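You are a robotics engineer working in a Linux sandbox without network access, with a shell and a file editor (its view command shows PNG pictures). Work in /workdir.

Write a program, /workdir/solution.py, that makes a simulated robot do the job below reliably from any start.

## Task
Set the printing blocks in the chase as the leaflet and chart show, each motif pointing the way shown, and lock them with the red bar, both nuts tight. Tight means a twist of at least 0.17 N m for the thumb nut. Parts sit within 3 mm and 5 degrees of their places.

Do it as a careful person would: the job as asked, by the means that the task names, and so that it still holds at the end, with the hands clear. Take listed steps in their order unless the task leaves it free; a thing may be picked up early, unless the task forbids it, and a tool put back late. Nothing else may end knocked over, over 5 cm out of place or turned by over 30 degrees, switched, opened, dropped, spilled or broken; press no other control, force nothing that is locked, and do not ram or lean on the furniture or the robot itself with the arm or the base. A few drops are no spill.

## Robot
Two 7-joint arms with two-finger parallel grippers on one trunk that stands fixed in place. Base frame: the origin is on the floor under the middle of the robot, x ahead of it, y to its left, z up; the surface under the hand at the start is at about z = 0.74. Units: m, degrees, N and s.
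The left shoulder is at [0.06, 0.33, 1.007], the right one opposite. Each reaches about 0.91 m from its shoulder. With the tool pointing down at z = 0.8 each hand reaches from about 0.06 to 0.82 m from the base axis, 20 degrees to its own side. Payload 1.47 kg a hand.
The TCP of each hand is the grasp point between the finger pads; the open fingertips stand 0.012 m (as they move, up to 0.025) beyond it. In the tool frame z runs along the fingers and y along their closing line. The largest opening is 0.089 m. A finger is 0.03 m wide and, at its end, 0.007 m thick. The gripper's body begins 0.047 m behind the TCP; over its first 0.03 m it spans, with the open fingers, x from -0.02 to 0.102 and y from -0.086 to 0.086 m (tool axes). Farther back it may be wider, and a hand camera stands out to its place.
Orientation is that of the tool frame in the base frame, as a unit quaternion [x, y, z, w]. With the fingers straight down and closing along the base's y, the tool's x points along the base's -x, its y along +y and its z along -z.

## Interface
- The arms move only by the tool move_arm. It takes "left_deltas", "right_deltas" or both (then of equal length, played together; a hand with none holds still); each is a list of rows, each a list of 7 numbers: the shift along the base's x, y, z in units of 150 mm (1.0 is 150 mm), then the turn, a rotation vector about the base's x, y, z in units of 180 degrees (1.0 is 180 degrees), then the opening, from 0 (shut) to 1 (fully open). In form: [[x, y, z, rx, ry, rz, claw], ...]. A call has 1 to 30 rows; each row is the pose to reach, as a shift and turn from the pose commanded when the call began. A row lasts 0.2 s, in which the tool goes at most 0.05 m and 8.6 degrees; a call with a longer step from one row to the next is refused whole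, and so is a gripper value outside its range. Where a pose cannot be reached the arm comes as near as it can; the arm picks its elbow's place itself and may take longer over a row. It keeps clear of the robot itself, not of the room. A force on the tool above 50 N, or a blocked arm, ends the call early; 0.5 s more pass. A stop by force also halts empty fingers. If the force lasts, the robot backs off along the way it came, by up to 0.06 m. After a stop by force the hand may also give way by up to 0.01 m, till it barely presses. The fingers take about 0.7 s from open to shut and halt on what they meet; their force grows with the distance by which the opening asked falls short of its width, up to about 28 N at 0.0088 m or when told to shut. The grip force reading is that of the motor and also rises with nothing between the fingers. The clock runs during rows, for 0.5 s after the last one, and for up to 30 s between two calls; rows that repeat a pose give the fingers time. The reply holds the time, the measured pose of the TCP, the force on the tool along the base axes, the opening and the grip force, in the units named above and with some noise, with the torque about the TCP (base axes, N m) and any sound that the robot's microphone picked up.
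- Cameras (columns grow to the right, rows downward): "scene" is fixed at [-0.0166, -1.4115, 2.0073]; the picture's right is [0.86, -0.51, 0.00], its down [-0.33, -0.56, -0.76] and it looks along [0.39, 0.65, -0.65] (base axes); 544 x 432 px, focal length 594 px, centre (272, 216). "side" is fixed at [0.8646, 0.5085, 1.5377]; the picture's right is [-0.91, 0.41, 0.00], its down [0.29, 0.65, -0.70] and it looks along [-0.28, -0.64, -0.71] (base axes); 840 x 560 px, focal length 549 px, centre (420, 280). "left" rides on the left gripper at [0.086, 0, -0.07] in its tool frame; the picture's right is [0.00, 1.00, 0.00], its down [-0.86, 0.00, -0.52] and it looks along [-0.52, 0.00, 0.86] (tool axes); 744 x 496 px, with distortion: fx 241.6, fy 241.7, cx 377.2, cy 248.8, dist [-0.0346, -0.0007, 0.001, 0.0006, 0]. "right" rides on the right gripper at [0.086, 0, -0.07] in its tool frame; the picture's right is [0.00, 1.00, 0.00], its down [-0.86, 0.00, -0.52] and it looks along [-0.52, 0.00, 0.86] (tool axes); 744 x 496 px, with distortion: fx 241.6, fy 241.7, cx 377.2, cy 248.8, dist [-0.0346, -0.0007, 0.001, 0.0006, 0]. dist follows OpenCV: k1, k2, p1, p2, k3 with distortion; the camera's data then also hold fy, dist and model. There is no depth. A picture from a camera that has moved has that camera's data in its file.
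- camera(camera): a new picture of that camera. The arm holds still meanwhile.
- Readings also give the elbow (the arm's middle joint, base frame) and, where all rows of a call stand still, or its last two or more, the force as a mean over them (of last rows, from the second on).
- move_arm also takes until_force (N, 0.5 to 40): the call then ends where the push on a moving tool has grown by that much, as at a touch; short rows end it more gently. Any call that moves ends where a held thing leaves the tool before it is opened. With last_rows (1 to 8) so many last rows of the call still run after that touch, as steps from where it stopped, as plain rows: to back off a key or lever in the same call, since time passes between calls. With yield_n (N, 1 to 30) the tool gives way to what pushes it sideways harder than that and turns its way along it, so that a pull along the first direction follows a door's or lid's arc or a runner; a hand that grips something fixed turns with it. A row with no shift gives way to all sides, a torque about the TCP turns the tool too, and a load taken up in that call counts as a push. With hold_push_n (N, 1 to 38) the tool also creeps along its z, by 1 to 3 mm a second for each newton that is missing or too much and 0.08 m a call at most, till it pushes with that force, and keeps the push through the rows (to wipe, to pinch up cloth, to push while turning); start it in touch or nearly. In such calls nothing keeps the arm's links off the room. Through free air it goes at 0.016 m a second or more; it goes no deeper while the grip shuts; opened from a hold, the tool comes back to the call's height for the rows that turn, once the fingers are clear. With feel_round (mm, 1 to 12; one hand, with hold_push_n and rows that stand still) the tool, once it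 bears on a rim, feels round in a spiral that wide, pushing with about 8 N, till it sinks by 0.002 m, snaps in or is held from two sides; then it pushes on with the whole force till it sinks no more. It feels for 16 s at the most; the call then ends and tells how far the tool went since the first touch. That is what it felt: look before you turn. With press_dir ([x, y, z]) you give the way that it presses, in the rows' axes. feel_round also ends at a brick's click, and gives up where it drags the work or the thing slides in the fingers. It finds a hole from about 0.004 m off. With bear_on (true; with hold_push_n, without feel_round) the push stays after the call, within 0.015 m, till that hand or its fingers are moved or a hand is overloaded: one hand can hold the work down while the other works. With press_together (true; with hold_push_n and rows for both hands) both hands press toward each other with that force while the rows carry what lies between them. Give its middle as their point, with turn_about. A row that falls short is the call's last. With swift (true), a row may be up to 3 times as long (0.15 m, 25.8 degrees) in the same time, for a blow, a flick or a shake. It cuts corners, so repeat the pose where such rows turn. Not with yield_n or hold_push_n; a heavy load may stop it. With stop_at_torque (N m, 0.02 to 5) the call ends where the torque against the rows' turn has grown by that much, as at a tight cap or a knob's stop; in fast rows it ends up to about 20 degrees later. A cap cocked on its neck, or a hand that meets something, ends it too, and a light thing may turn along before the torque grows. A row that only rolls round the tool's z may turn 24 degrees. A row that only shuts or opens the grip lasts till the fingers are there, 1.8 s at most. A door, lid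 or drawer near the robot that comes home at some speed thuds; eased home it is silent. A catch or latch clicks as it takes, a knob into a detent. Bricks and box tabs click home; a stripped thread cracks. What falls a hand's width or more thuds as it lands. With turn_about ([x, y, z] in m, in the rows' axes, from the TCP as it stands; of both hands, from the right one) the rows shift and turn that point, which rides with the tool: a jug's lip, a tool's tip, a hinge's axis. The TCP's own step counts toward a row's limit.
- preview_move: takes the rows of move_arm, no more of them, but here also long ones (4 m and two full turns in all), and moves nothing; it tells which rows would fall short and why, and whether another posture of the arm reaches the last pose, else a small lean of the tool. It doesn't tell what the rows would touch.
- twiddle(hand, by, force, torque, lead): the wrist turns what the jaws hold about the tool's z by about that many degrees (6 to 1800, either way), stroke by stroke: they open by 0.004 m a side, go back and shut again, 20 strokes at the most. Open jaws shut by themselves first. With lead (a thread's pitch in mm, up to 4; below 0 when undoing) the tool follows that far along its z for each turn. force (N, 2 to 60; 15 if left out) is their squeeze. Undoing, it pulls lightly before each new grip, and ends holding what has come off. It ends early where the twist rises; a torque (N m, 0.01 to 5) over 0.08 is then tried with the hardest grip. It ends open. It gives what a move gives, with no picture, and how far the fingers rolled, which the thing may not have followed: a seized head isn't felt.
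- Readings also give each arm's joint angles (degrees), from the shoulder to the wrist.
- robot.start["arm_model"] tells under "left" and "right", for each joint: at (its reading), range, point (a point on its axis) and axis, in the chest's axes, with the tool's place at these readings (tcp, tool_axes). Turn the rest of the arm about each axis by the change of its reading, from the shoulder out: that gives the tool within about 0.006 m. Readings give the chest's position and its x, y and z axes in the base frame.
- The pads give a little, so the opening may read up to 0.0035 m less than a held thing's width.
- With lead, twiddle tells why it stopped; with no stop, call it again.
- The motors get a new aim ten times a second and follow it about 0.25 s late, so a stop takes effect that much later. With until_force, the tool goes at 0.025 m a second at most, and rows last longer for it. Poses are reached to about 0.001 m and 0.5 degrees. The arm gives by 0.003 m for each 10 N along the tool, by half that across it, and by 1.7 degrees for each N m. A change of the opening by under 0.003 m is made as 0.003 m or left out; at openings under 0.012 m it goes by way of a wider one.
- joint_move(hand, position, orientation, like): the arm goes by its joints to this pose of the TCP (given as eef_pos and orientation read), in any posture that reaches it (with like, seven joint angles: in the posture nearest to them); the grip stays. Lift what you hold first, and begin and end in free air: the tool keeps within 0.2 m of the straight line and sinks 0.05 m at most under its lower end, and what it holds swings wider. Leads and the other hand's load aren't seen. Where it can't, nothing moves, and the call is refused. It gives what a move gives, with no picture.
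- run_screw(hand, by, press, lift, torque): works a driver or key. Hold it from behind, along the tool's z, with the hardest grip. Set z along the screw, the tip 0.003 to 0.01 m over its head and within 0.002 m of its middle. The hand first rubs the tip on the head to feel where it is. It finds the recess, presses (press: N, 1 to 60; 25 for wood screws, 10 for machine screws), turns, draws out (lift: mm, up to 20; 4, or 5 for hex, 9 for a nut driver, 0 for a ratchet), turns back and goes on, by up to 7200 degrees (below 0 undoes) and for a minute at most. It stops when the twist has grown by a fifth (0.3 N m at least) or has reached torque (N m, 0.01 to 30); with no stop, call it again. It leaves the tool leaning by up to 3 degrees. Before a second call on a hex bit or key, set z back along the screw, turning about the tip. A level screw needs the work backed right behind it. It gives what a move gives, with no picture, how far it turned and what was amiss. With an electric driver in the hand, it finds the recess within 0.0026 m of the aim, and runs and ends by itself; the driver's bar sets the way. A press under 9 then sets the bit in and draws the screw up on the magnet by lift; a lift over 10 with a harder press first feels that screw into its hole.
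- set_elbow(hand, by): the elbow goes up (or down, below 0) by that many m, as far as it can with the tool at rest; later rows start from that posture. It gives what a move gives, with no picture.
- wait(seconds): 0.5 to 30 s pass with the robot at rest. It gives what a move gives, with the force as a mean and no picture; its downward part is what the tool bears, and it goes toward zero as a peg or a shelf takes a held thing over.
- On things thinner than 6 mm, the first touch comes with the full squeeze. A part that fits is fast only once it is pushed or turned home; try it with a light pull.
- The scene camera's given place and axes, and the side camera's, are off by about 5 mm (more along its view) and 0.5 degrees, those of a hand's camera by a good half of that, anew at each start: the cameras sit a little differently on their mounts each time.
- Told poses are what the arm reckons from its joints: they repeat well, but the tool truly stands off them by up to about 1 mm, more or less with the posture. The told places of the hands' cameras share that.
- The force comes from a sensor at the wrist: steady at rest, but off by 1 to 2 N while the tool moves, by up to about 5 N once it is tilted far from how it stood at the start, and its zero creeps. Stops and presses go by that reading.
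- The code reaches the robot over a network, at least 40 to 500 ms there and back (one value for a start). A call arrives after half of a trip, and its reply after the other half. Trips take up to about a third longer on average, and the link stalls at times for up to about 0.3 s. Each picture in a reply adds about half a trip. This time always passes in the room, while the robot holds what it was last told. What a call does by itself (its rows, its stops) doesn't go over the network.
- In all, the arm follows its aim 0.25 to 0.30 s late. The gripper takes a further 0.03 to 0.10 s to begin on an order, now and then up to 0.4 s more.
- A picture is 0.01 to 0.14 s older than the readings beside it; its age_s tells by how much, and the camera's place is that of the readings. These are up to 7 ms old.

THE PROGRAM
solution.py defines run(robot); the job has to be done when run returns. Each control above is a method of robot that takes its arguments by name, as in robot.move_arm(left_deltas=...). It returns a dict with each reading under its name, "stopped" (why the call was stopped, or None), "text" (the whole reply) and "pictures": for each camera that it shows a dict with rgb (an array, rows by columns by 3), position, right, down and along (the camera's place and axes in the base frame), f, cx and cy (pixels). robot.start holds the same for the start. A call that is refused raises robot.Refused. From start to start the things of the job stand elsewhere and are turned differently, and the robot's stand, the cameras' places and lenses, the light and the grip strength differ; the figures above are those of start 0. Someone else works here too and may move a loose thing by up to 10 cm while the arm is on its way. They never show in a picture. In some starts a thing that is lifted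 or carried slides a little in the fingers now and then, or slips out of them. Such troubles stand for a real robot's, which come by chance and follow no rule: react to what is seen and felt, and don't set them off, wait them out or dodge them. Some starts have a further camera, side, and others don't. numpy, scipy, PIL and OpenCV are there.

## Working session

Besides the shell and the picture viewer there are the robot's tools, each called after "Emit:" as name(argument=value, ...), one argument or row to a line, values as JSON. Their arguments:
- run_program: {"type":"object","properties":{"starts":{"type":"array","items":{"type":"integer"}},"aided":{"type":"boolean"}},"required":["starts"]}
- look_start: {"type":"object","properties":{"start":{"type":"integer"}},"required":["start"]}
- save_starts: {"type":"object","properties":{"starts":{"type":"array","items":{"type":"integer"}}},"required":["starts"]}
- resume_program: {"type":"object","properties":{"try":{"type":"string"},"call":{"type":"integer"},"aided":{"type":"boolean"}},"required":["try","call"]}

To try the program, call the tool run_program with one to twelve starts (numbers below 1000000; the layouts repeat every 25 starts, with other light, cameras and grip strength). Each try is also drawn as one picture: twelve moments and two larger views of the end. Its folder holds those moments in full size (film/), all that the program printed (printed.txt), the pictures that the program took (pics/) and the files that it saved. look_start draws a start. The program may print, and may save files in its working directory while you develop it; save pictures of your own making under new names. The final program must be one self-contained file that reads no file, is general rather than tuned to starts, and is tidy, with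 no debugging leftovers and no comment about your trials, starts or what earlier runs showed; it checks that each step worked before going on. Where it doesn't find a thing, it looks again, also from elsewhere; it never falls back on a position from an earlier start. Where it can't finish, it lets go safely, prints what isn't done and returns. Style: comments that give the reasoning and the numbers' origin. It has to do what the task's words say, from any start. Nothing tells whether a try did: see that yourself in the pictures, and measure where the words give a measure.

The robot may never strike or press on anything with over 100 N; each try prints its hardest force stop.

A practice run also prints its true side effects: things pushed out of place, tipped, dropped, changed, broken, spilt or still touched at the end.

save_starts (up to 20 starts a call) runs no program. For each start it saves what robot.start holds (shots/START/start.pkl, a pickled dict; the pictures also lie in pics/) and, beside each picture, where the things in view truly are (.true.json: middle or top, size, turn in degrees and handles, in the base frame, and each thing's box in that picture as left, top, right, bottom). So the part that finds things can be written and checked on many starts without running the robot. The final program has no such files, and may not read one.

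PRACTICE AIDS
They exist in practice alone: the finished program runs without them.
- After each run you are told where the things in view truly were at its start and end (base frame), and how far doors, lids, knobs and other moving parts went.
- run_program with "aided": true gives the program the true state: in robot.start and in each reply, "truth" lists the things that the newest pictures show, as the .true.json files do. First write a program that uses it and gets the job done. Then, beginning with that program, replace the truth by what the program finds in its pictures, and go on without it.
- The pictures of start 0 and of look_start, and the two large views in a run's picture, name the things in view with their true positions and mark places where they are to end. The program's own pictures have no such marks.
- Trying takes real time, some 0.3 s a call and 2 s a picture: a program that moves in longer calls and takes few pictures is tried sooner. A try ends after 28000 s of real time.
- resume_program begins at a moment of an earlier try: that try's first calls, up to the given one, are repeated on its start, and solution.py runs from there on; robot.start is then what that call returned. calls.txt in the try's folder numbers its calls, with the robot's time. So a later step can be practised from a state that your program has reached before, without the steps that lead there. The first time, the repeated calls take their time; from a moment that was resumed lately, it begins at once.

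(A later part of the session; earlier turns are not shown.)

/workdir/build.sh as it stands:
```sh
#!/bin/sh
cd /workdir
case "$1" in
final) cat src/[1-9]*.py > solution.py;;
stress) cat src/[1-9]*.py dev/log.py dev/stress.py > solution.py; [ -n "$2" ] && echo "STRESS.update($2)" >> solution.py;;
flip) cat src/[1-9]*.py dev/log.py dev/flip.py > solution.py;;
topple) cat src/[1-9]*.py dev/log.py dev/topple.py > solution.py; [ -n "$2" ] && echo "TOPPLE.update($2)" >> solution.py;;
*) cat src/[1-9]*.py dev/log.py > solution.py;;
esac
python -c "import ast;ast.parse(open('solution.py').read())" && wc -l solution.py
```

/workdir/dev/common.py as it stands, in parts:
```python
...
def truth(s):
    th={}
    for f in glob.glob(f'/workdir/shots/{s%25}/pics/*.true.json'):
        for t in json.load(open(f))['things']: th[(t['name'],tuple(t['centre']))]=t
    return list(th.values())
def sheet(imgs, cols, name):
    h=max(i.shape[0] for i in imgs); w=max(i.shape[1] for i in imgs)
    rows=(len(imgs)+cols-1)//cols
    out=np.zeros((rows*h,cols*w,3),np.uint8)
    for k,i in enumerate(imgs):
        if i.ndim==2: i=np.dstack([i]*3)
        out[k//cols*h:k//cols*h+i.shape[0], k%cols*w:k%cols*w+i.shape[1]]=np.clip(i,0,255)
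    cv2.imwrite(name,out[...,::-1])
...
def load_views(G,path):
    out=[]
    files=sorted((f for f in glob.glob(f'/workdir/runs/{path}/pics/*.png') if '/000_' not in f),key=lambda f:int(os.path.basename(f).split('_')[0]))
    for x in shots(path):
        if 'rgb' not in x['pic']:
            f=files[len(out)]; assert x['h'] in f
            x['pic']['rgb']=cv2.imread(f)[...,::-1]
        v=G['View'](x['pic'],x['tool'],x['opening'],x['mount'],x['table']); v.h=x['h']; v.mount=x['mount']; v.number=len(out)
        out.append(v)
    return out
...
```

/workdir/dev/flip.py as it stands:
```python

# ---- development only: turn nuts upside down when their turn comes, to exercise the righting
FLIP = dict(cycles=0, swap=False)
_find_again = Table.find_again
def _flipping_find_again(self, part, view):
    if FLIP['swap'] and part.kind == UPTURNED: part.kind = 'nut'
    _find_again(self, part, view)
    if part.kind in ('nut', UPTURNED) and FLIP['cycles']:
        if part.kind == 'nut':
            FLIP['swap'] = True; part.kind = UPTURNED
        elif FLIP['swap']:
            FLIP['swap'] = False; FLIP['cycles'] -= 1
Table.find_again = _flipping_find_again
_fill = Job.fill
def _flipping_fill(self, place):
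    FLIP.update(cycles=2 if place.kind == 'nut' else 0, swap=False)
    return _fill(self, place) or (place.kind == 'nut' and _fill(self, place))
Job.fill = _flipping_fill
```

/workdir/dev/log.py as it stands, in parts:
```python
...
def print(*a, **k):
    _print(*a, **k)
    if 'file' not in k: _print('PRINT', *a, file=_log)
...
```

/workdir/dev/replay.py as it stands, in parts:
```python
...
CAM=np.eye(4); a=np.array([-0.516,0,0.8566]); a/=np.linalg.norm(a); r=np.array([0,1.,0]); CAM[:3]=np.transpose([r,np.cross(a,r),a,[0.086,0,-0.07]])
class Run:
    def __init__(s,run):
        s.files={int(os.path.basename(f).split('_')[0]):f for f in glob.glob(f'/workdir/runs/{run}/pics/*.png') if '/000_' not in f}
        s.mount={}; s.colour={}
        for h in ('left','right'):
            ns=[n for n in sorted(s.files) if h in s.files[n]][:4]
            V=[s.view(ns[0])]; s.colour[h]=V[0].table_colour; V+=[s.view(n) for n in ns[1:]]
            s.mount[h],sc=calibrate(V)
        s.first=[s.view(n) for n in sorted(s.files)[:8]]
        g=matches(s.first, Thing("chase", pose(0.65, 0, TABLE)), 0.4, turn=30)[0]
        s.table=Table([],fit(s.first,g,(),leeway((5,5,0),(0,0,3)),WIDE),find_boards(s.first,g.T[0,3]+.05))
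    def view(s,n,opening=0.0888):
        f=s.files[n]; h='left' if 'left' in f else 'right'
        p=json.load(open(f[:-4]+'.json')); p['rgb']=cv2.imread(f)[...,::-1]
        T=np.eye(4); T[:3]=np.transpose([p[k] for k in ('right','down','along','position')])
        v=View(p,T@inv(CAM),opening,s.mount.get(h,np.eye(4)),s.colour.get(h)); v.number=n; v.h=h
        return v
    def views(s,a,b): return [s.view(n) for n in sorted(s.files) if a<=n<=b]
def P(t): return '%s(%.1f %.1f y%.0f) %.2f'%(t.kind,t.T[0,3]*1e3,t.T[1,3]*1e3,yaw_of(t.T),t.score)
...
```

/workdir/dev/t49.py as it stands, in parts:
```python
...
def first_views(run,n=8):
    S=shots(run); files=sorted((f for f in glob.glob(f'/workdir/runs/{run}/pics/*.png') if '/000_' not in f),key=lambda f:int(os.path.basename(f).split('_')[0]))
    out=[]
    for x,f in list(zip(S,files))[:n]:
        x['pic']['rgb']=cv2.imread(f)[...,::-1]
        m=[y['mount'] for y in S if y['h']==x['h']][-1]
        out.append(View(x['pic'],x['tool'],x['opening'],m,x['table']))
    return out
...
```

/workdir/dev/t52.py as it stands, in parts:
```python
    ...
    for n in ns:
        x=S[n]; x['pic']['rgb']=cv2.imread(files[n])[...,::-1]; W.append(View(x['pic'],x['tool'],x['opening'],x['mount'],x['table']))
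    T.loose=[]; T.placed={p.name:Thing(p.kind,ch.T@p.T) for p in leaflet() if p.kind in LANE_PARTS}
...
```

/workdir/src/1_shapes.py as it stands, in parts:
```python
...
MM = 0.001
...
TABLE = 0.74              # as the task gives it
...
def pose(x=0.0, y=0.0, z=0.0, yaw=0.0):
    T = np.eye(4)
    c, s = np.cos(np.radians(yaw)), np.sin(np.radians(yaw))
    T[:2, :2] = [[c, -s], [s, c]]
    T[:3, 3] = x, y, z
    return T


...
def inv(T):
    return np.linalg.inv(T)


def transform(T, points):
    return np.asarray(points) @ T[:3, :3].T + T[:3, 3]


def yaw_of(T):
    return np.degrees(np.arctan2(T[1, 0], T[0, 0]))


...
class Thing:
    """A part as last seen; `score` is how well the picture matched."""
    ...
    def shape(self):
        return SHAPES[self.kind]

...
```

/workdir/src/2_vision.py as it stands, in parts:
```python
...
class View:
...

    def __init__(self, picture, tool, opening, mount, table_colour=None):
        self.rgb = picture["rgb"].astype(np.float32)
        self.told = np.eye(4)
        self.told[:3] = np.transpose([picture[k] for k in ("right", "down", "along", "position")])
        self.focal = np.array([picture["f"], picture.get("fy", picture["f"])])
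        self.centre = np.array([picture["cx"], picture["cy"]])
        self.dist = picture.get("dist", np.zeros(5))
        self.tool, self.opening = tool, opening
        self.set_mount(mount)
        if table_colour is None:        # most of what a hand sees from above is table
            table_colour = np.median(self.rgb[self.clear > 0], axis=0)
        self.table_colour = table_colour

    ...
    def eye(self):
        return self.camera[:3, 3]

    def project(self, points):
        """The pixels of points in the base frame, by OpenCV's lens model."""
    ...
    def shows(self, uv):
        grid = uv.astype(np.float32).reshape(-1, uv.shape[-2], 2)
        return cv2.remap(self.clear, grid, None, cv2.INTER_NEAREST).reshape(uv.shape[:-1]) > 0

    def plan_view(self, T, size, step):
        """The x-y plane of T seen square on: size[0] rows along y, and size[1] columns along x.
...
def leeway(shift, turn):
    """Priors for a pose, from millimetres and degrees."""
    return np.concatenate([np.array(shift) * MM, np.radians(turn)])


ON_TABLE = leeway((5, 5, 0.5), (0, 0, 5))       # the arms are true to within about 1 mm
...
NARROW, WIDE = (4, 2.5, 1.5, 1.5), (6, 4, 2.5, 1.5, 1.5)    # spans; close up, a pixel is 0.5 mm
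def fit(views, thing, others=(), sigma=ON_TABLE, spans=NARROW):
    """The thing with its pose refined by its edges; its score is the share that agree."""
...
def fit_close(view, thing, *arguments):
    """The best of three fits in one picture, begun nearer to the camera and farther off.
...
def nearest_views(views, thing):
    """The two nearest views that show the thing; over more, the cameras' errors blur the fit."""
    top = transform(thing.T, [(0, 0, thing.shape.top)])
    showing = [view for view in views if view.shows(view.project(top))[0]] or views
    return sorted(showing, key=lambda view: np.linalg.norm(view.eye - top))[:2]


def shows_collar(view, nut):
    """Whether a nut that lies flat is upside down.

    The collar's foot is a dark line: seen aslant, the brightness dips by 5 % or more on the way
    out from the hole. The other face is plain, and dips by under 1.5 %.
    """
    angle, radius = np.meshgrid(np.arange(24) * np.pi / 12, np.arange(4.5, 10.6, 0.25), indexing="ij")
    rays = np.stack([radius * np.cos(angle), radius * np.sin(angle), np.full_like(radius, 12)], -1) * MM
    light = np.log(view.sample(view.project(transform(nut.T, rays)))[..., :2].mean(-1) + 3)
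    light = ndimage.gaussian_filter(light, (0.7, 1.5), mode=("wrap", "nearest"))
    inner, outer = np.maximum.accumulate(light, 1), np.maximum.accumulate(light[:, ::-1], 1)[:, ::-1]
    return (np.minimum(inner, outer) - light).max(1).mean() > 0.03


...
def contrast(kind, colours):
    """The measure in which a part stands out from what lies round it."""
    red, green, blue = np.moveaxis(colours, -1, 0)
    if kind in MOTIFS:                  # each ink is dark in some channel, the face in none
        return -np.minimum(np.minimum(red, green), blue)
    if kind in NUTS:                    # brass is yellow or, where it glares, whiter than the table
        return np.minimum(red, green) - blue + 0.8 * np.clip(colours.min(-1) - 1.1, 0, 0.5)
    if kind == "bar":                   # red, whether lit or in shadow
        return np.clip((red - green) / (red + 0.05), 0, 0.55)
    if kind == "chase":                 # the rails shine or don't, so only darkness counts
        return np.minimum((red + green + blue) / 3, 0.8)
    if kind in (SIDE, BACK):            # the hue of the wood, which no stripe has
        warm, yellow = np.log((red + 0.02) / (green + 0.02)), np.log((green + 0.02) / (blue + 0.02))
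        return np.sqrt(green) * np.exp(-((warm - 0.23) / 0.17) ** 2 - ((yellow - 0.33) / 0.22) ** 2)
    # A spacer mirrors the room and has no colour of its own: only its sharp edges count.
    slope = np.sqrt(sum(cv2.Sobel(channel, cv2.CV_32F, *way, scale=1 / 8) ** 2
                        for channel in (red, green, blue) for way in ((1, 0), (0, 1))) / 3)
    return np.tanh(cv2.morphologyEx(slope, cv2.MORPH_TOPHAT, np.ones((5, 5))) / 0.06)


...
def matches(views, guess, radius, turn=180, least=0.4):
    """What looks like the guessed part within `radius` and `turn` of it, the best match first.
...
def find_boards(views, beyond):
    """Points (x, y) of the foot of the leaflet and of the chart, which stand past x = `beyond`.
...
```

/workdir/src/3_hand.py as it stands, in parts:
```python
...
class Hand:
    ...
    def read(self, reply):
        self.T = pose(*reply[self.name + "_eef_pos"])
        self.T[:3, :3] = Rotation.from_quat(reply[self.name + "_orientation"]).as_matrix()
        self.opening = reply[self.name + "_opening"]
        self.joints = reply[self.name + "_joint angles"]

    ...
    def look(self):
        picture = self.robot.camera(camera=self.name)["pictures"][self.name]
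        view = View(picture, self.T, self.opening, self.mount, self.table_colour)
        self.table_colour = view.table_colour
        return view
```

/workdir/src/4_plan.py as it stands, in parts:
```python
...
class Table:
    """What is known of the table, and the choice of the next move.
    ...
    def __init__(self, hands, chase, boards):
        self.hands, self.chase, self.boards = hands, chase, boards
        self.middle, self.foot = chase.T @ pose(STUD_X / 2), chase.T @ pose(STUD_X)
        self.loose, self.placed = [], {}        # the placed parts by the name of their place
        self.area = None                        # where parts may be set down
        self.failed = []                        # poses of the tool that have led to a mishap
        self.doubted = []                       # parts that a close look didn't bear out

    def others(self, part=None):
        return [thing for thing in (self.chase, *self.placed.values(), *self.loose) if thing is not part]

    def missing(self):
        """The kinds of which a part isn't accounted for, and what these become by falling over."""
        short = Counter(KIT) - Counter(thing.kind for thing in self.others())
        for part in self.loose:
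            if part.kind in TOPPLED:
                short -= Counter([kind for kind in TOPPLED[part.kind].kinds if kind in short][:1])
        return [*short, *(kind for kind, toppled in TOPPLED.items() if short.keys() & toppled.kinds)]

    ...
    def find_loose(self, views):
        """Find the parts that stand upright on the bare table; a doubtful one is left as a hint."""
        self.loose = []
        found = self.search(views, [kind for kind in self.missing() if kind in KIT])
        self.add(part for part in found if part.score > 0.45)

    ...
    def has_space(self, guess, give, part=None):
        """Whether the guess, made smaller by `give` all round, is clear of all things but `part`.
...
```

Emit:
save_starts(
  starts=[150,151,152,153,154,155,156,157,158,159,160,161,162],
)

```text
shots/150: start.pkl, pics/000_scene.true.json, pics/000_right.true.json, pics/000_left.true.json, pics/000_side.true.json
shots/151: start.pkl, pics/000_scene.true.json, pics/000_right.true.json, pics/000_left.true.json, pics/000_side.true.json
shots/152: start.pkl, pics/000_scene.true.json, pics/000_right.true.json, pics/000_left.true.json, pics/000_side.true.json
shots/153: start.pkl, pics/000_scene.true.json, pics/000_right.true.json, pics/000_left.true.json, pics/000_side.true.json
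shots/154: start.pkl, pics/000_scene.true.json, pics/000_right.true.json, pics/000_left.true.json, pics/000_side.true.json
shots/155: start.pkl, pics/000_scene.true.json, pics/000_right.true.json, pics/000_left.true.json, pics/000_side.true.json
shots/156: start.pkl, pics/000_scene.true.json, pics/000_right.true.json, pics/000_left.true.json, pics/000_side.true.json
shots/157: start.pkl, pics/000_scene.true.json, pics/000_right.true.json, pics/000_left.true.json, pics/000_side.true.json
shots/158: start.pkl, pics/000_scene.true.json, pics/000_right.true.json, pics/000_left.true.json, pics/000_side.true.json
shots/159: start.pkl, pics/000_scene.true.json, pics/000_right.true.json, pics/000_left.true.json, pics/000_side.true.json
shots/160: start.pkl, pics/000_scene.true.json, pics/000_right.true.json, pics/000_left.true.json, pics/000_side.true.json
shots/161: start.pkl, pics/000_scene.true.json, pics/000_right.true.json, pics/000_left.true.json, pics/000_side.true.json
shots/162: start.pkl, pics/000_scene.true.json, pics/000_right.true.json, pics/000_left.true.json, pics/000_side.true.json
```

Emit:
save_starts(
  starts=[164,165,166,167,168,169,170,171,172,173,174],
)

```text
shots/164: start.pkl, pics/000_scene.true.json, pics/000_right.true.json, pics/000_left.true.json, pics/000_side.true.json
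shots/165: start.pkl, pics/000_scene.true.json, pics/000_right.true.json, pics/000_left.true.json, pics/000_side.true.json
shots/166: start.pkl, pics/000_scene.true.json, pics/000_right.true.json, pics/000_left.true.json, pics/000_side.true.json
shots/167: start.pkl, pics/000_scene.true.json, pics/000_right.true.json, pics/000_left.true.json, pics/000_side.true.json
shots/168: start.pkl, pics/000_scene.true.json, pics/000_right.true.json, pics/000_left.true.json, pics/000_side.true.json
shots/169: start.pkl, pics/000_scene.true.json, pics/000_right.true.json, pics/000_left.true.json, pics/000_side.true.json
shots/170: start.pkl, pics/000_scene.true.json, pics/000_right.true.json, pics/000_left.true.json, pics/000_side.true.json
shots/171: start.pkl, pics/000_scene.true.json, pics/000_right.true.json, pics/000_left.true.json, pics/000_side.true.json
shots/172: start.pkl, pics/000_scene.true.json, pics/000_right.true.json, pics/000_left.true.json, pics/000_side.true.json
shots/173: start.pkl, pics/000_scene.true.json, pics/000_right.true.json, pics/000_left.true.json, pics/000_side.true.json
shots/174: start.pkl, pics/000_scene.true.json, pics/000_right.true.json, pics/000_left.true.json, pics/000_side.true.json
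```

```bash
cd /workdir/dev && python - <<'E'
s=open('replay.py').read()
s=s.replace("        s.mount={}; s.colour={}\n","""        s.mount={}; s.colour={}; s.cam={}; s.n=int(run.split('start')[1])
        S=pickle.load(open(f'/workdir/shots/{s.n}/start.pkl','rb'))
        for h in ('left','right'):
            p=S['pictures'][h]; C=np.eye(4); C[:3]=np.transpose([p[k] for k in ('right','down','along','position')])
            T=pose(*S[h+'_eef_pos']); T[:3,:3]=Rotation.from_quat(S[h+'_orientation']).as_matrix(); s.cam[h]=inv(T)@C
""").replace("T@inv(CAM)","T@inv(s.cam[h])")
s=s.replace("""        g=matches(s.first, Thing("chase", pose(0.65, 0, TABLE)), 0.4, turn=30)[0]
        s.table=Table([],fit(s.first,g,(),leeway((5,5,0),(0,0,3)),WIDE),find_boards(s.first,g.T[0,3]+.05))
""","""        for g in matches(s.first, Thing("chase", pose(0.65, 0, TABLE)), 0.4, turn=30)[:3]:
            ch=fit(s.first,g,(),leeway((5,5,0),(0,0,3)),WIDE)
            if ch.score>.3: break
        s.table=Table([],ch,find_boards(s.first,ch.T[0,3]+.05))
""")
open('replay.py','w').write(s)
E
cat > t54.py <<'E'
from replay import *
rows=[]
def nearest(V,x,n):
    c=transform(x.T,[(0,0,x.shape.top)])
    W=[v for v in V if v.shows(v.project(c))[0]]
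    return sorted(W,key=lambda v:np.linalg.norm(v.eye-c[0]))[:n] or V
def scores(V,x,T):
    rest=(x,T.others(),ON_TABLE); n1=nearest(V,x,1)
    own=nearest([v for v in V if v.h==n1[0].h],x,2)
    return [x.score]+[fit(W,*rest).score for W in (V,nearest(V,x,2),n1,own)]+[fit_close(n1[0],*rest).score]
for run in sys.argv[2:]:
    R=Run(run); T=R.table; tr=truth(R.n)
    for V in [R.first]+([R.views(48,76),R.views(221,247)] if R.n==163 else []):
      for kind in ('spacer','nut','bar'):
        gs=[x for x in matches(V,Thing(kind,pose(.55,-.05,TABLE)),0.72,least=0.5) if T.has_space(x,4*MM)][:8]
        for k,x in enumerate(gs):
            d=min(np.hypot(*(np.array(c['centre'][:2])-x.T[:2,3])) for c in tr if kind in c['name'])
            true=d<.025 or (kind=='nut' and k<2)
            near_other=min(np.hypot(*(np.array(c['centre'][:2])-x.T[:2,3])) for c in tr)<.03
            if true or not near_other: rows.append((R.n,kind,true,x.T[:2,3],scores(V,x,T)))
pickle.dump(rows,open(sys.argv[1],'wb'))
E
R=$(cd ../runs; ls -d 03[012]_*); export OMP_NUM_THREADS=1; (python t54.py /tmp/r1.pkl $(echo $R | cut -d' ' -f1-13) & python t54.py /tmp/r2.pkl $(echo $R | cut -d' ' -f14-); wait)
python - <<'E'
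import pickle,numpy as np
rows=pickle.load(open('/tmp/r1.pkl','rb'))+pickle.load(open('/tmp/r2.pkl','rb'))
t=[r for r in rows if r[2]]; f=[r for r in rows if not r[2]]
print(len(t),len(f))
for k,name in enumerate(('all','n2','n1','own2','close1'),1):
    s=lambda r:r[4][0]*r[4][k]
    print(name,'true low',np.round(sorted(map(s,t))[:8],2),'false high',np.round(sorted(map(s,f))[::-1][:8],2))
for r in sorted(t,key=lambda r:r[4][0]*min(r[4][1:3]))[:10]: print(r[0],r[1],np.round(r[3],2),np.round(r[4],2))
print()
for r in sorted(f,key=lambda r:-r[4][0]*r[4][2])[:6]: print(r[0],r[1],np.round(r[3],2),np.round(r[4],2))
E
```

```text
161 332
all true low [0.28 0.28 0.29 0.37 0.37 0.38 0.38 0.38] false high [0.39 0.38 0.36 0.35 0.35 0.34 0.34 0.32]
n2 true low [0.26 0.26 0.26 0.33 0.36 0.36 0.36 0.37] false high [0.45 0.39 0.38 0.36 0.36 0.36 0.35 0.35]
n1 true low [0.41 0.42 0.44 0.45 0.45 0.45 0.45 0.45] false high [0.52 0.52 0.5  0.5  0.48 0.47 0.44 0.39]
own2 true low [0.34 0.41 0.42 0.43 0.44 0.45 0.45 0.45] false high [0.39 0.38 0.38 0.37 0.36 0.36 0.35 0.35]
close1 true low [0.41 0.44 0.45 0.45 0.45 0.45 0.45 0.45] false high [0.52 0.52 0.5  0.5  0.49 0.48 0.44 0.39]
163 bar [ 0.81 -0.03] [0.78 0.37 0.34 0.58 0.59 0.58]
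163 bar [ 0.81 -0.03] [0.78 0.36 0.34 0.58 0.58 0.58]
163 bar [ 0.81 -0.03] [0.78 0.35 0.34 0.58 0.59 0.58]
172 bar [ 0.78 -0.02] [0.79 0.49 0.42 0.58 0.59 0.58]
155 bar [0.78 0.02] [0.79 0.5  0.45 0.52 0.56 0.52]
171 bar [ 0.78 -0.13] [0.79 0.47 0.45 0.56 0.6  0.56]
156 bar [ 0.86 -0.01] [0.77 0.51 0.47 0.58 0.61 0.58]
152 bar [0.8 0.1] [0.79 0.52 0.47 0.58 0.59 0.58]
170 bar [ 0.79 -0.15] [0.77 0.5  0.48 0.58 0.59 0.58]
160 bar [ 0.78 -0.09] [0.78 0.55 0.48 0.58 0.61 0.58]

156 spacer [0.63 0.01] [0.61 0.41 0.73 0.62 0.6  0.62]
164 spacer [ 0.37 -0.74] [0.58 0.67 0.67 0.67 0.67 0.67]
158 spacer [ 0.37 -0.74] [0.57 0.66 0.66 0.66 0.66 0.66]
169 spacer [0.41 0.67] [0.57 0.37 0.63 0.63 0.63 0.63]
156 spacer [ 0.73 -0.05] [0.6  0.51 0.6  0.84 0.54 0.84]
155 spacer [ 0.36 -0.74] [0.56 0.65 0.65 0.65 0.65 0.65]
```

```bash
cd /workdir && md5sum solution.py backup/solution_030.py && diff -r src backup/src_011; cd dev && python - <<'E'
import pickle,numpy as np
rows=pickle.load(open('/tmp/r1.pkl','rb'))+pickle.load(open('/tmp/r2.pkl','rb'))
f=[r for r in rows if not r[2]]
t=[r for r in rows if r[2] and not (r[1]=='bar' and r[4][0]<0.83)]
print('bar patterns',np.round(sorted(r[4][0] for r in rows if r[2] and r[1]=='bar'),2))
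print(len(t),len(f))
for k,name in enumerate(('all','n2','n1','own2','close1'),1):
    s=lambda r:r[4][0]*r[4][k]
    print(name,'true low',np.round(sorted(map(s,t))[:8],2),'false high',np.round(sorted(map(s,f))[::-1][:8],2))
for r in sorted(t,key=lambda r:r[4][0]*min(r[4][1:3]+r[4][4:5]))[:12]: print(r[0],r[1],np.round(r[3],2),np.round(r[4],2))
from replay import *
R=Run('030_start156'); print(P(R.table.chase))
for g in matches(R.first, Thing("chase", pose(0.65, 0, TABLE)), 0.4, turn=30)[:3]: print(P(g),P(fit(R.first,g,(),leeway((5,5,0),(0,0,3)),WIDE)))
E
```

```text
518859a1c49823aad0a741ddb79b4772  solution.py
518859a1c49823aad0a741ddb79b4772  backup/solution_030.py
diff -r src/2_vision.py backup/src_011/2_vision.py
182,188d181
< def nearest_views(views, thing):
<     """The two nearest views that show the thing; over more, the cameras' errors blur the fit."""
<     top = transform(thing.T, [(0, 0, thing.shape.top)])
<     showing = [view for view in views if view.shows(view.project(top))[0]] or views
<     return sorted(showing, key=lambda view: np.linalg.norm(view.eye - top))[:2]
< 
< 
diff -r src/4_plan.py backup/src_011/4_plan.py
121c121
<         """Find the parts that stand upright on the bare table; a doubtful one is left as a hint."""
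---
>         """Find the parts that stand upright on the bare table."""
123,124c123
<         found = self.search(views, [kind for kind in self.missing() if kind in KIT])
<         self.add(part for part in found if part.score > 0.45)
---
>         self.add(self.search(views, [kind for kind in self.missing() if kind in KIT]))
127c126
<         """Yield places where a missing part may lie, perhaps fallen over; a close look has to tell."""
---
>         """Yield places where a missing part may have fallen over; it takes a close look to tell."""
162c161
<         Pattern times edges scores 0.5 to 0.9 for a part, and seldom 0.4 for a chance likeness.
---
>         Pattern times edges scores 0.5 to 0.9 for a part, and under 0.35 for a chance likeness.
166d164
<             near = nearest_views(views, guess)
168c166
<             found.append(fit(near, *rest) if len(views) > 1 else fit_close(near[0], *rest))
---
>             found.append(fit(views, *rest) if len(views) > 1 else fit_close(views[0], *rest))
bar patterns [0.77 0.77 0.77 0.78 0.78 0.78 0.78 0.78 0.78 0.78 0.78 0.78 0.78 0.78
 0.78 0.78 0.78 0.78 0.78 0.78 0.78 0.78 0.79 0.79 0.79 0.79 0.79 0.93
 0.93 0.93 0.93 0.93 0.93 0.94 0.94 0.94 0.94 0.94 0.94 0.94 0.95 0.95
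 0.95 0.95 0.95 0.95 0.95 0.95 0.95 0.95 0.95 0.95 0.95 0.96]
134 332
all true low [0.4  0.41 0.43 0.43 0.44 0.44 0.46 0.47] false high [0.39 0.38 0.36 0.35 0.35 0.34 0.34 0.32]
n2 true low [0.37 0.44 0.46 0.49 0.5  0.51 0.51 0.53] false high [0.45 0.39 0.38 0.36 0.36 0.36 0.35 0.35]
n1 true low [0.42 0.45 0.54 0.58 0.58 0.59 0.59 0.61] false high [0.52 0.52 0.5  0.5  0.48 0.47 0.44 0.39]
own2 true low [0.49 0.5  0.51 0.52 0.53 0.54 0.55 0.55] false high [0.39 0.38 0.38 0.37 0.36 0.36 0.35 0.35]
close1 true low [0.45 0.47 0.54 0.58 0.58 0.59 0.59 0.61] false high [0.52 0.52 0.5  0.5  0.49 0.48 0.44 0.39]
166 spacer [0.81 0.06] [0.67 0.65 0.56 0.86 0.77 0.86]
171 spacer [0.67 0.07] [0.78 0.52 0.84 1.   0.93 1.  ]
170 spacer [0.46 0.37] [0.75 0.54 0.99 1.   0.99 1.  ]
155 spacer [ 0.62 -0.37] [0.73 0.59 0.85 1.   0.85 1.  ]
163 spacer [0.82 0.12] [0.76 0.56 0.58 0.83 0.76 0.83]
163 spacer [0.82 0.12] [0.75 0.59 0.61 0.9  0.76 0.9 ]
164 spacer [0.8 0.3] [0.75 0.61 0.66 0.85 0.66 0.85]
154 spacer [ 0.69 -0.49] [0.69 0.67 0.74 0.85 0.74 0.85]
167 spacer [0.53 0.22] [0.74 0.63 0.85 0.61 0.85 0.61]
163 spacer [0.82 0.12] [0.76 0.63 0.7  0.82 0.74 0.82]
161 spacer [ 0.56 -0.27] [0.76 0.85 0.64 0.55 0.64 0.62]
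163 spacer [ 0.7  -0.18] [0.74 0.66 0.83 0.89 0.83 0.89]
chase(217.3 -240.3 y0) 0.16
chase(196.1 293.6 y10) 0.61 chase(195.9 293.4 y12) 0.05
chase(201.7 -262.1 y-10) 0.61 chase(197.0 -263.6 y-11) 0.08
chase(227.1 -244.1 y-5) 0.57 chase(217.3 -240.3 y0) 0.16
```

```bash
cd /workdir/dev && ls ../runs/030_start156/pics/*.png | xargs -n1 basename | sort -n | head -34 | tr '\n' ' ' | sed 's/.png//g;s/_left/l/g;s/_right/r/g'; echo; python - <<'E'
from replay import *
R=Run('030_start156')
ns=sorted(R.files)
for name,V in (('first',R.first),('both',[R.view(n) for n in ns[:20]])):
    print(name,[P(g)+'*%.2f'%fit(V,g,(),leeway((5,5,0),(0,0,3)),WIDE).score for g in matches(V, Thing("chase", pose(0.65, 0, TABLE)), 0.4, turn=30)[:10]])
V=R.first; tot=0; ws=1e-9; con=0
for v in V:
    c,w=v.plan_view(pose(.6,0,TABLE+.015),(500,500),.0024); tot=tot+c*w[...,None]; ws=ws+w; con=con+w*contrast('chase',c)
sheet([np.rot90((tot/ws[...,None])*130)[:,::-1],np.rot90(con/ws*255)[:,::-1]],2,'/tmp/a.png')
E
```

```text
000l 000r 000_scene 000_side 006l 010l 013l 017l 023r 027r 031r 034r 038r 041r 045r 048r 052r 056r 062l 066l 070l 073l 077l 081l 088r 093r 098r 109r 113r 118r 123r 133r 140l 144l 
first ['chase(196.1 293.6 y10) 0.61*0.05', 'chase(201.7 -262.1 y-10) 0.61*0.08', 'chase(227.1 -244.1 y-5) 0.57*0.16', 'chase(212.8 253.8 y20) 0.56*0.04', 'chase(223.3 287.9 y5) 0.55*0.08', 'chase(213.6 160.5 y15) 0.55*0.03', 'chase(725.5 -54.8 y-5) 0.54*0.44', 'chase(237.2 35.3 y-20) 0.54*0.04', 'chase(233.8 2.5 y-20) 0.53*0.02', 'chase(250.0 -228.0 y0) 0.53*0.02']
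both ['chase(750.0 -48.0 y0) 0.83*0.62', 'chase(750.0 12.0 y0) 0.64*0.42', 'chase(750.0 -108.0 y0) 0.63*0.41', 'chase(213.6 160.5 y15) 0.58*0.02', 'chase(250.0 -44.0 y0) 0.57*0.03', 'chase(214.9 -140.2 y-15) 0.57*0.02', 'chase(250.0 44.0 y0) 0.56*0.03', 'chase(215.3 -165.3 y-20) 0.56*0.04', 'chase(230.5 -20.1 y-15) 0.56*0.03', 'chase(250.0 116.0 y0) 0.56*0.03']
```

View /tmp/a.png

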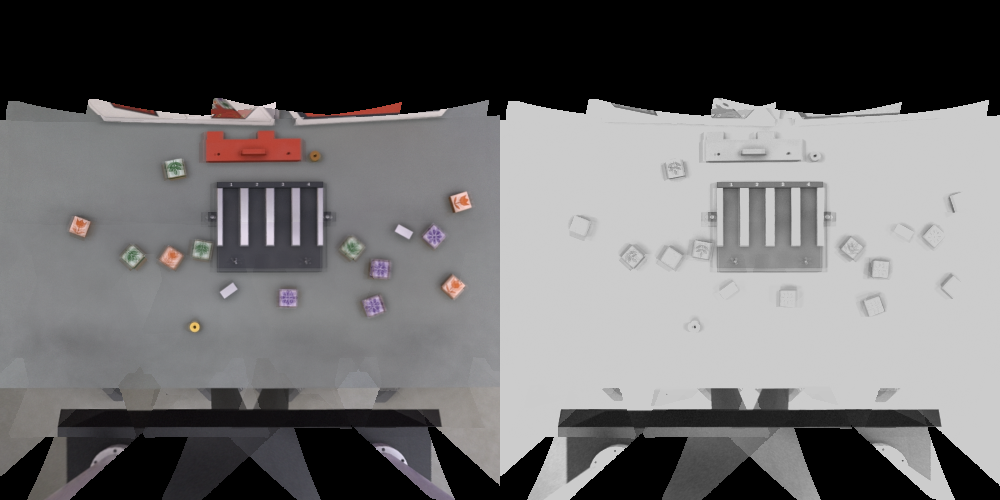

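```bash
cd /workdir && python - <<'E'
def sub(p,old,new):
    s=open(p).read(); assert s.count(old)==1,(p,old); open(p,'w').write(s.replace(old,new))
v='src/2_vision.py'
sub(v,'''        return np.minimum((red + green + blue) / 3, 0.8)
''','''        return np.minimum((red + green + blue) / 3 - 0.8, 0)        # 0, like all that no view shows
''')
sub(v,'''    def __init__(self, picture, tool, opening, mount, table_colour=None):
        self.rgb = picture["rgb"].astype(np.float32)
''','''    def __init__(self, picture, tool, opening, mount, table_colour, name):
        self.name = name
        self.rgb = picture["rgb"].astype(np.float32)
''')
s=open(v).read()
old=s[s.index('def nearest_views('):s.index('def shows_collar(')]
sub(v,old,'''def nearest_views(views, thing):
    """The nearest view that shows the thing, and the next nearest by the same camera.

    The two cameras can disagree by 3 mm, which would spoil a fit in the pictures of both.
    """
    top = transform(thing.T, [(0, 0, thing.shape.top)])
    showing = [view for view in views if view.shows(view.project(top))[0]] or views
    showing = sorted(showing, key=lambda view: np.linalg.norm(view.eye - top))
    return [view for view in showing if view.name == showing[0].name][:2]


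''')
sub('src/3_hand.py','self.mount, self.table_colour)','self.mount, self.table_colour, self.name)')
sub('src/4_plan.py','part.score > 0.45)','part.score > 0.44)')
for f in ('dev/t49.py','dev/t44.py'): sub(f,"m,x['table']))","m,x['table'],x['h']))")
sub('dev/common.py',"x['mount'],x['table']); v.h","x['mount'],x['table'],x['h']); v.h")
sub('dev/replay.py',"s.colour.get(h)); v.number","s.colour.get(h),h); v.number")
sub('dev/t52.py',"x['mount'],x['table']))","x['mount'],x['table'],x['h']))")
E
cd dev && cat > t55.py <<'E'
from replay import *
import t49
for run in sys.argv[1:]:
    n=int(run.split('start')[1])
    V=Run(run).first if run[:2]=='03' else t49.first_views(run)
    gs=matches(V, Thing("chase", pose(0.65, 0, TABLE)), 0.4, turn=30)[:3]
    fs=[fit(V,g,(),leeway((5,5,0),(0,0,3)),WIDE) for g in gs[:2]]
    T=Table([],fs[0],find_boards(V,fs[0].T[0,3]+.05)); T.find_loose(V); tr=truth(n)
    err=[min(np.hypot(*(np.array(c['centre'][:2])-t.T[:2,3])) for c in tr) for t in T.loose if t.kind not in ('bar','nut')]
    print(n,'(%.0f %.0f %.1f)'%(*fs[0].T[:2,3]*1e3,yaw_of(fs[0].T)),' '.join('%.2f*%.2f'%(g.score,f.score) for g,f in zip(gs,fs)),T.missing() or '','%s %.2f'%min(((t.kind[:3],t.score) for t in T.loose),key=lambda x:x[1]),'e%.1f'%(max(err)*1e3),flush=True)
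E
R=$(cd ../runs; ls -d 02[789]_* 03[012]_*); export OMP_NUM_THREADS=1; (python t55.py $(echo $R | cut -d' ' -f1-25) >/tmp/o1 & python t55.py $(echo $R | cut -d' ' -f26-) >/tmp/o2; wait); paste /tmp/o1 /tmp/o2
```

```text
14 (702 -1 -0.4) 0.80*0.56 0.65*0.40  spa 0.65 e2.5	151 (702 -99 0.1) 0.81*0.73 0.64*0.48  spa 0.54 e3.0
21 (702 -150 -0.1) 0.80*0.57 0.64*0.43  spa 0.68 e3.1	152 (701 101 0.1) 0.80*0.64 0.62*0.46  flo 0.66 e3.3
3 (701 -0 -0.2) 0.79*0.58 0.63*0.41  spa 0.54 e3.4	153 (701 1 0.0) 0.82*0.73 0.64*0.52  spa 0.55 e1.5
8 (702 0 0.0) 0.80*0.67 0.63*0.44  spa 0.60 e2.9	154 (702 -199 -0.0) 0.83*0.49 0.64*0.36  spa 0.51 e2.9
100 (701 -200 0.0) 0.83*0.57 0.64*0.36  spa 0.66 e2.0	155 (701 1 -0.4) 0.82*0.52 0.65*0.36  spa 0.58 e2.6
102 (702 100 0.0) 0.81*0.53 0.62*0.40  spa 0.58 e2.2	156 (750 -48 0.1) 0.82*0.60 0.64*0.40  spa 0.65 e2.3
105 (701 -0 -0.2) 0.81*0.55 0.65*0.42  spa 0.59 e1.7	157 (701 -200 0.0) 0.83*0.66 0.63*0.49  spa 0.65 e1.9
106 (750 -49 -0.1) 0.80*0.66 0.65*0.49  spa 0.69 e1.2	158 (700 1 0.1) 0.82*0.77 0.64*0.55  spa 0.60 e1.7
108 (701 0 -0.0) 0.81*0.65 0.62*0.46  spa 0.57 e1.7	159 (702 -101 0.1) 0.81*0.64 0.61*0.43  spa 0.71 e2.7
111 (701 -99 0.1) 0.79*0.57 0.64*0.39  spa 0.52 e2.1	160 (700 -1 -0.0) 0.83*0.52 0.66*0.38  spa 0.56 e1.7
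113 (700 1 0.0) 0.79*0.63 0.62*0.46  tul 0.65 e1.9	161 (702 -99 0.1) 0.81*0.63 0.66*0.45  spa 0.49 e2.1
117 (701 -0 -0.1) 0.79*0.77 0.58*0.53  spa 0.68 e1.5	162 (701 -101 -0.1) 0.79*0.68 0.59*0.48  spa 0.72 e2.2
120 (702 -99 0.1) 0.81*0.70 0.63*0.45  spa 0.58 e2.3	163 (703 -1 -0.2) 0.82*0.66 0.64*0.44  spa 0.56 e3.2
123 (701 -101 0.0) 0.82*0.46 0.65*0.43  tul 0.69 e3.0	164 (699 -0 -0.2) 0.82*0.52 0.66*0.33  spa 0.50 e2.0
126 (701 -98 0.1) 0.81*0.50 0.63*0.35  spa 0.63 e2.3	165 (701 -149 -0.0) 0.80*0.77 0.62*0.53  spa 0.67 e2.4
128 (701 -1 -0.1) 0.77*0.61 0.60*0.42  nut 0.63 e2.7	166 (700 -201 -0.0) 0.83*0.62 0.66*0.41  spa 0.52 e2.3
129 (701 -200 0.1) 0.85*0.45 0.67*0.33  flo 0.57 e1.9	167 (702 -1 -0.0) 0.84*0.44 0.64*0.31  spa 0.53 e2.5
132 (700 -200 0.0) 0.80*0.78 0.62*0.54  spa 0.70 e1.1	168 (700 -100 -0.0) 0.80*0.71 0.62*0.49  spa 0.67 e1.4
134 (702 -99 0.0) 0.82*0.56 0.62*0.36  spa 0.55 e2.4	169 (702 -199 0.0) 0.84*0.71 0.65*0.48  tul 0.67 e2.1
136 (701 -101 -0.1) 0.81*0.60 0.66*0.36  spa 0.64 e2.2	170 (699 -99 -0.1) 0.82*0.51 0.63*0.36  spa 0.67 e2.9
139 (701 -1 -0.1) 0.78*0.72 0.64*0.48  spa 0.69 e1.7	171 (701 -150 0.1) 0.83*0.58 0.66*0.44  spa 0.58 e1.7
141 (701 -199 -0.0) 0.85*0.65 0.66*0.42  lea 0.63 e1.5	172 (701 -100 -0.1) 0.80*0.66 0.63*0.44  spa 0.55 e2.0
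144 (700 -200 -0.1) 0.85*0.68 0.66*0.44  spa 0.67 e3.1	173 (701 -100 0.1) 0.79*0.62 0.65*0.42  spa 0.59 e1.6
147 (701 -100 -0.0) 0.82*0.47 0.64*0.32  spa 0.60 e1.7	174 (701 -148 0.2) 0.81*0.67 0.62*0.45  flo 0.60 e2.6
150 (701 -198 0.1) 0.83*0.48 0.64*0.35  spa 0.61 e2.0	
```

```bash
cd /workdir && cp -r src backup/src_012 && cat dev/topple.py && cat dev/events.sh && ./build.sh topple
```

```text
# ---- development only: topple some parts before the job, to exercise the tipping
TOPPLE = dict(what=[('spacer', 1), ('leaf', 2), ('flower', 1), ('nut', 1)])
def _topple(job, kind, times):
    tb = job.table
    part = min((p for p in tb.loose if p.kind == kind), key=lambda p: apart(p.T, pose(0.5, 0)))
    size = np.diff(part.shape.boxes[0], axis=0)[0] / MM
    name = 'test ' + kind
    TOPPLED[name] = Toppled((), tuple(size), 80); SHAPES[name] = part.shape; GRIPS[name] = make_grips(name)
    fake = Thing(name, part.T); tb.loose[tb.loose.index(part)] = fake
    sym = part.shape.symmetry; part.shape.symmetry = max(sym, 90)
    move = tb.tipping(fake); part.shape.symmetry = sym
    tb.loose[tb.loose.index(fake)] = part; del TOPPLED[name]
    if not move: return print('cannot topple', kind)
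    job.use(move.hand); hand = job.hand
    job.pick(part, move.grip)
    hand.travel(raised(move.drop @ move.grip.T, HOVER)); hand.descend(move.drop @ move.grip.T, beyond=4 * MM); job.let_go()
    tb.loose.remove(part)
    centre = pose(*move.drop[:3, 3])
    found = tb.find_strays(job.look_round(centre), centre)
    print('TOPPLED', kind, [(p.kind, round(p.score, 2)) for p in sorted(found, key=lambda p: -p.score)[:3]])
    if times > 1:
        part = tb.loose[-1]; T = part.T @ pose(yaw=180); old = TOPPLED[part.kind]
        fake = Thing(part.kind, T); tb.loose[-1] = fake
        move = tb.tipping(fake); job.use(move.hand); hand = job.hand
        hand.asked = move.grip.width + 2 * FINGER_GAP
        hand.swing(T @ pose(z=HOVER) @ move.grip.T); hand.descend(T @ move.grip.T); hand.set_opening(0)
        hand.travel(raised(move.drop @ move.grip.T, HOVER)); hand.descend(move.drop @ move.grip.T, beyond=4 * MM); job.let_go()
        tb.loose.remove(fake); centre = pose(*move.drop[:3, 3])
        found = tb.find_strays(job.look_round(centre), centre)
        print('TOPPLED again', kind, [(p.kind, round(p.score, 2)) for p in sorted(found, key=lambda p: -p.score)[:3]])
_do = Job.do
def _toppling_do(self):
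    self.survey()
    for kind, times in TOPPLE['what']:
        try: _topple(self, kind, times)
        except Exception: print(_tb.format_exc()[-400:]); self.get_clear()
    _do(self)
Job.do = _toppling_do
#!/bin/sh
# events.sh NNN : notable events of a batch
for r in /workdir/runs/$1_start*; do
echo "== $(basename $r) grip $(grep -o ' g[0-9]* ' $r/log.txt | tr -d ' g' | sort -n | tail -1) picks $(grep -c '^  pick' $r/log.txt) strokes $(grep '= stroke' $r/log.txt | awk '{printf "%s", ($4=="True")?($3=="0.3"?"F":"T"):($3=="0.3"?"f":".")}')"
grep "PRINT\|SLID\|Traceback\|Error\|left the tool\|find_strays\|sound\|TRUE" $r/log.txt | grep -v "PRINT.*left the tool" | sed 's/F \[.*e1\.[0-9]*//; s/; the commanded.*//; s/^ *//' | cut -c1-${2:-150}
done
1789 solution.py
```

```bash
cd /workdir && sed -i 's/    found = tb.find_strays(job.look_round(centre), centre)/    tb.find_strays(job.look_round(centre), centre); found = tb.loose[-1:]/' dev/topple.py && ./build.sh topple "what=[('spacer',1),('spacer',1),('leaf',2),('tulip',1)]"
```

```text
1790 solution.py
```

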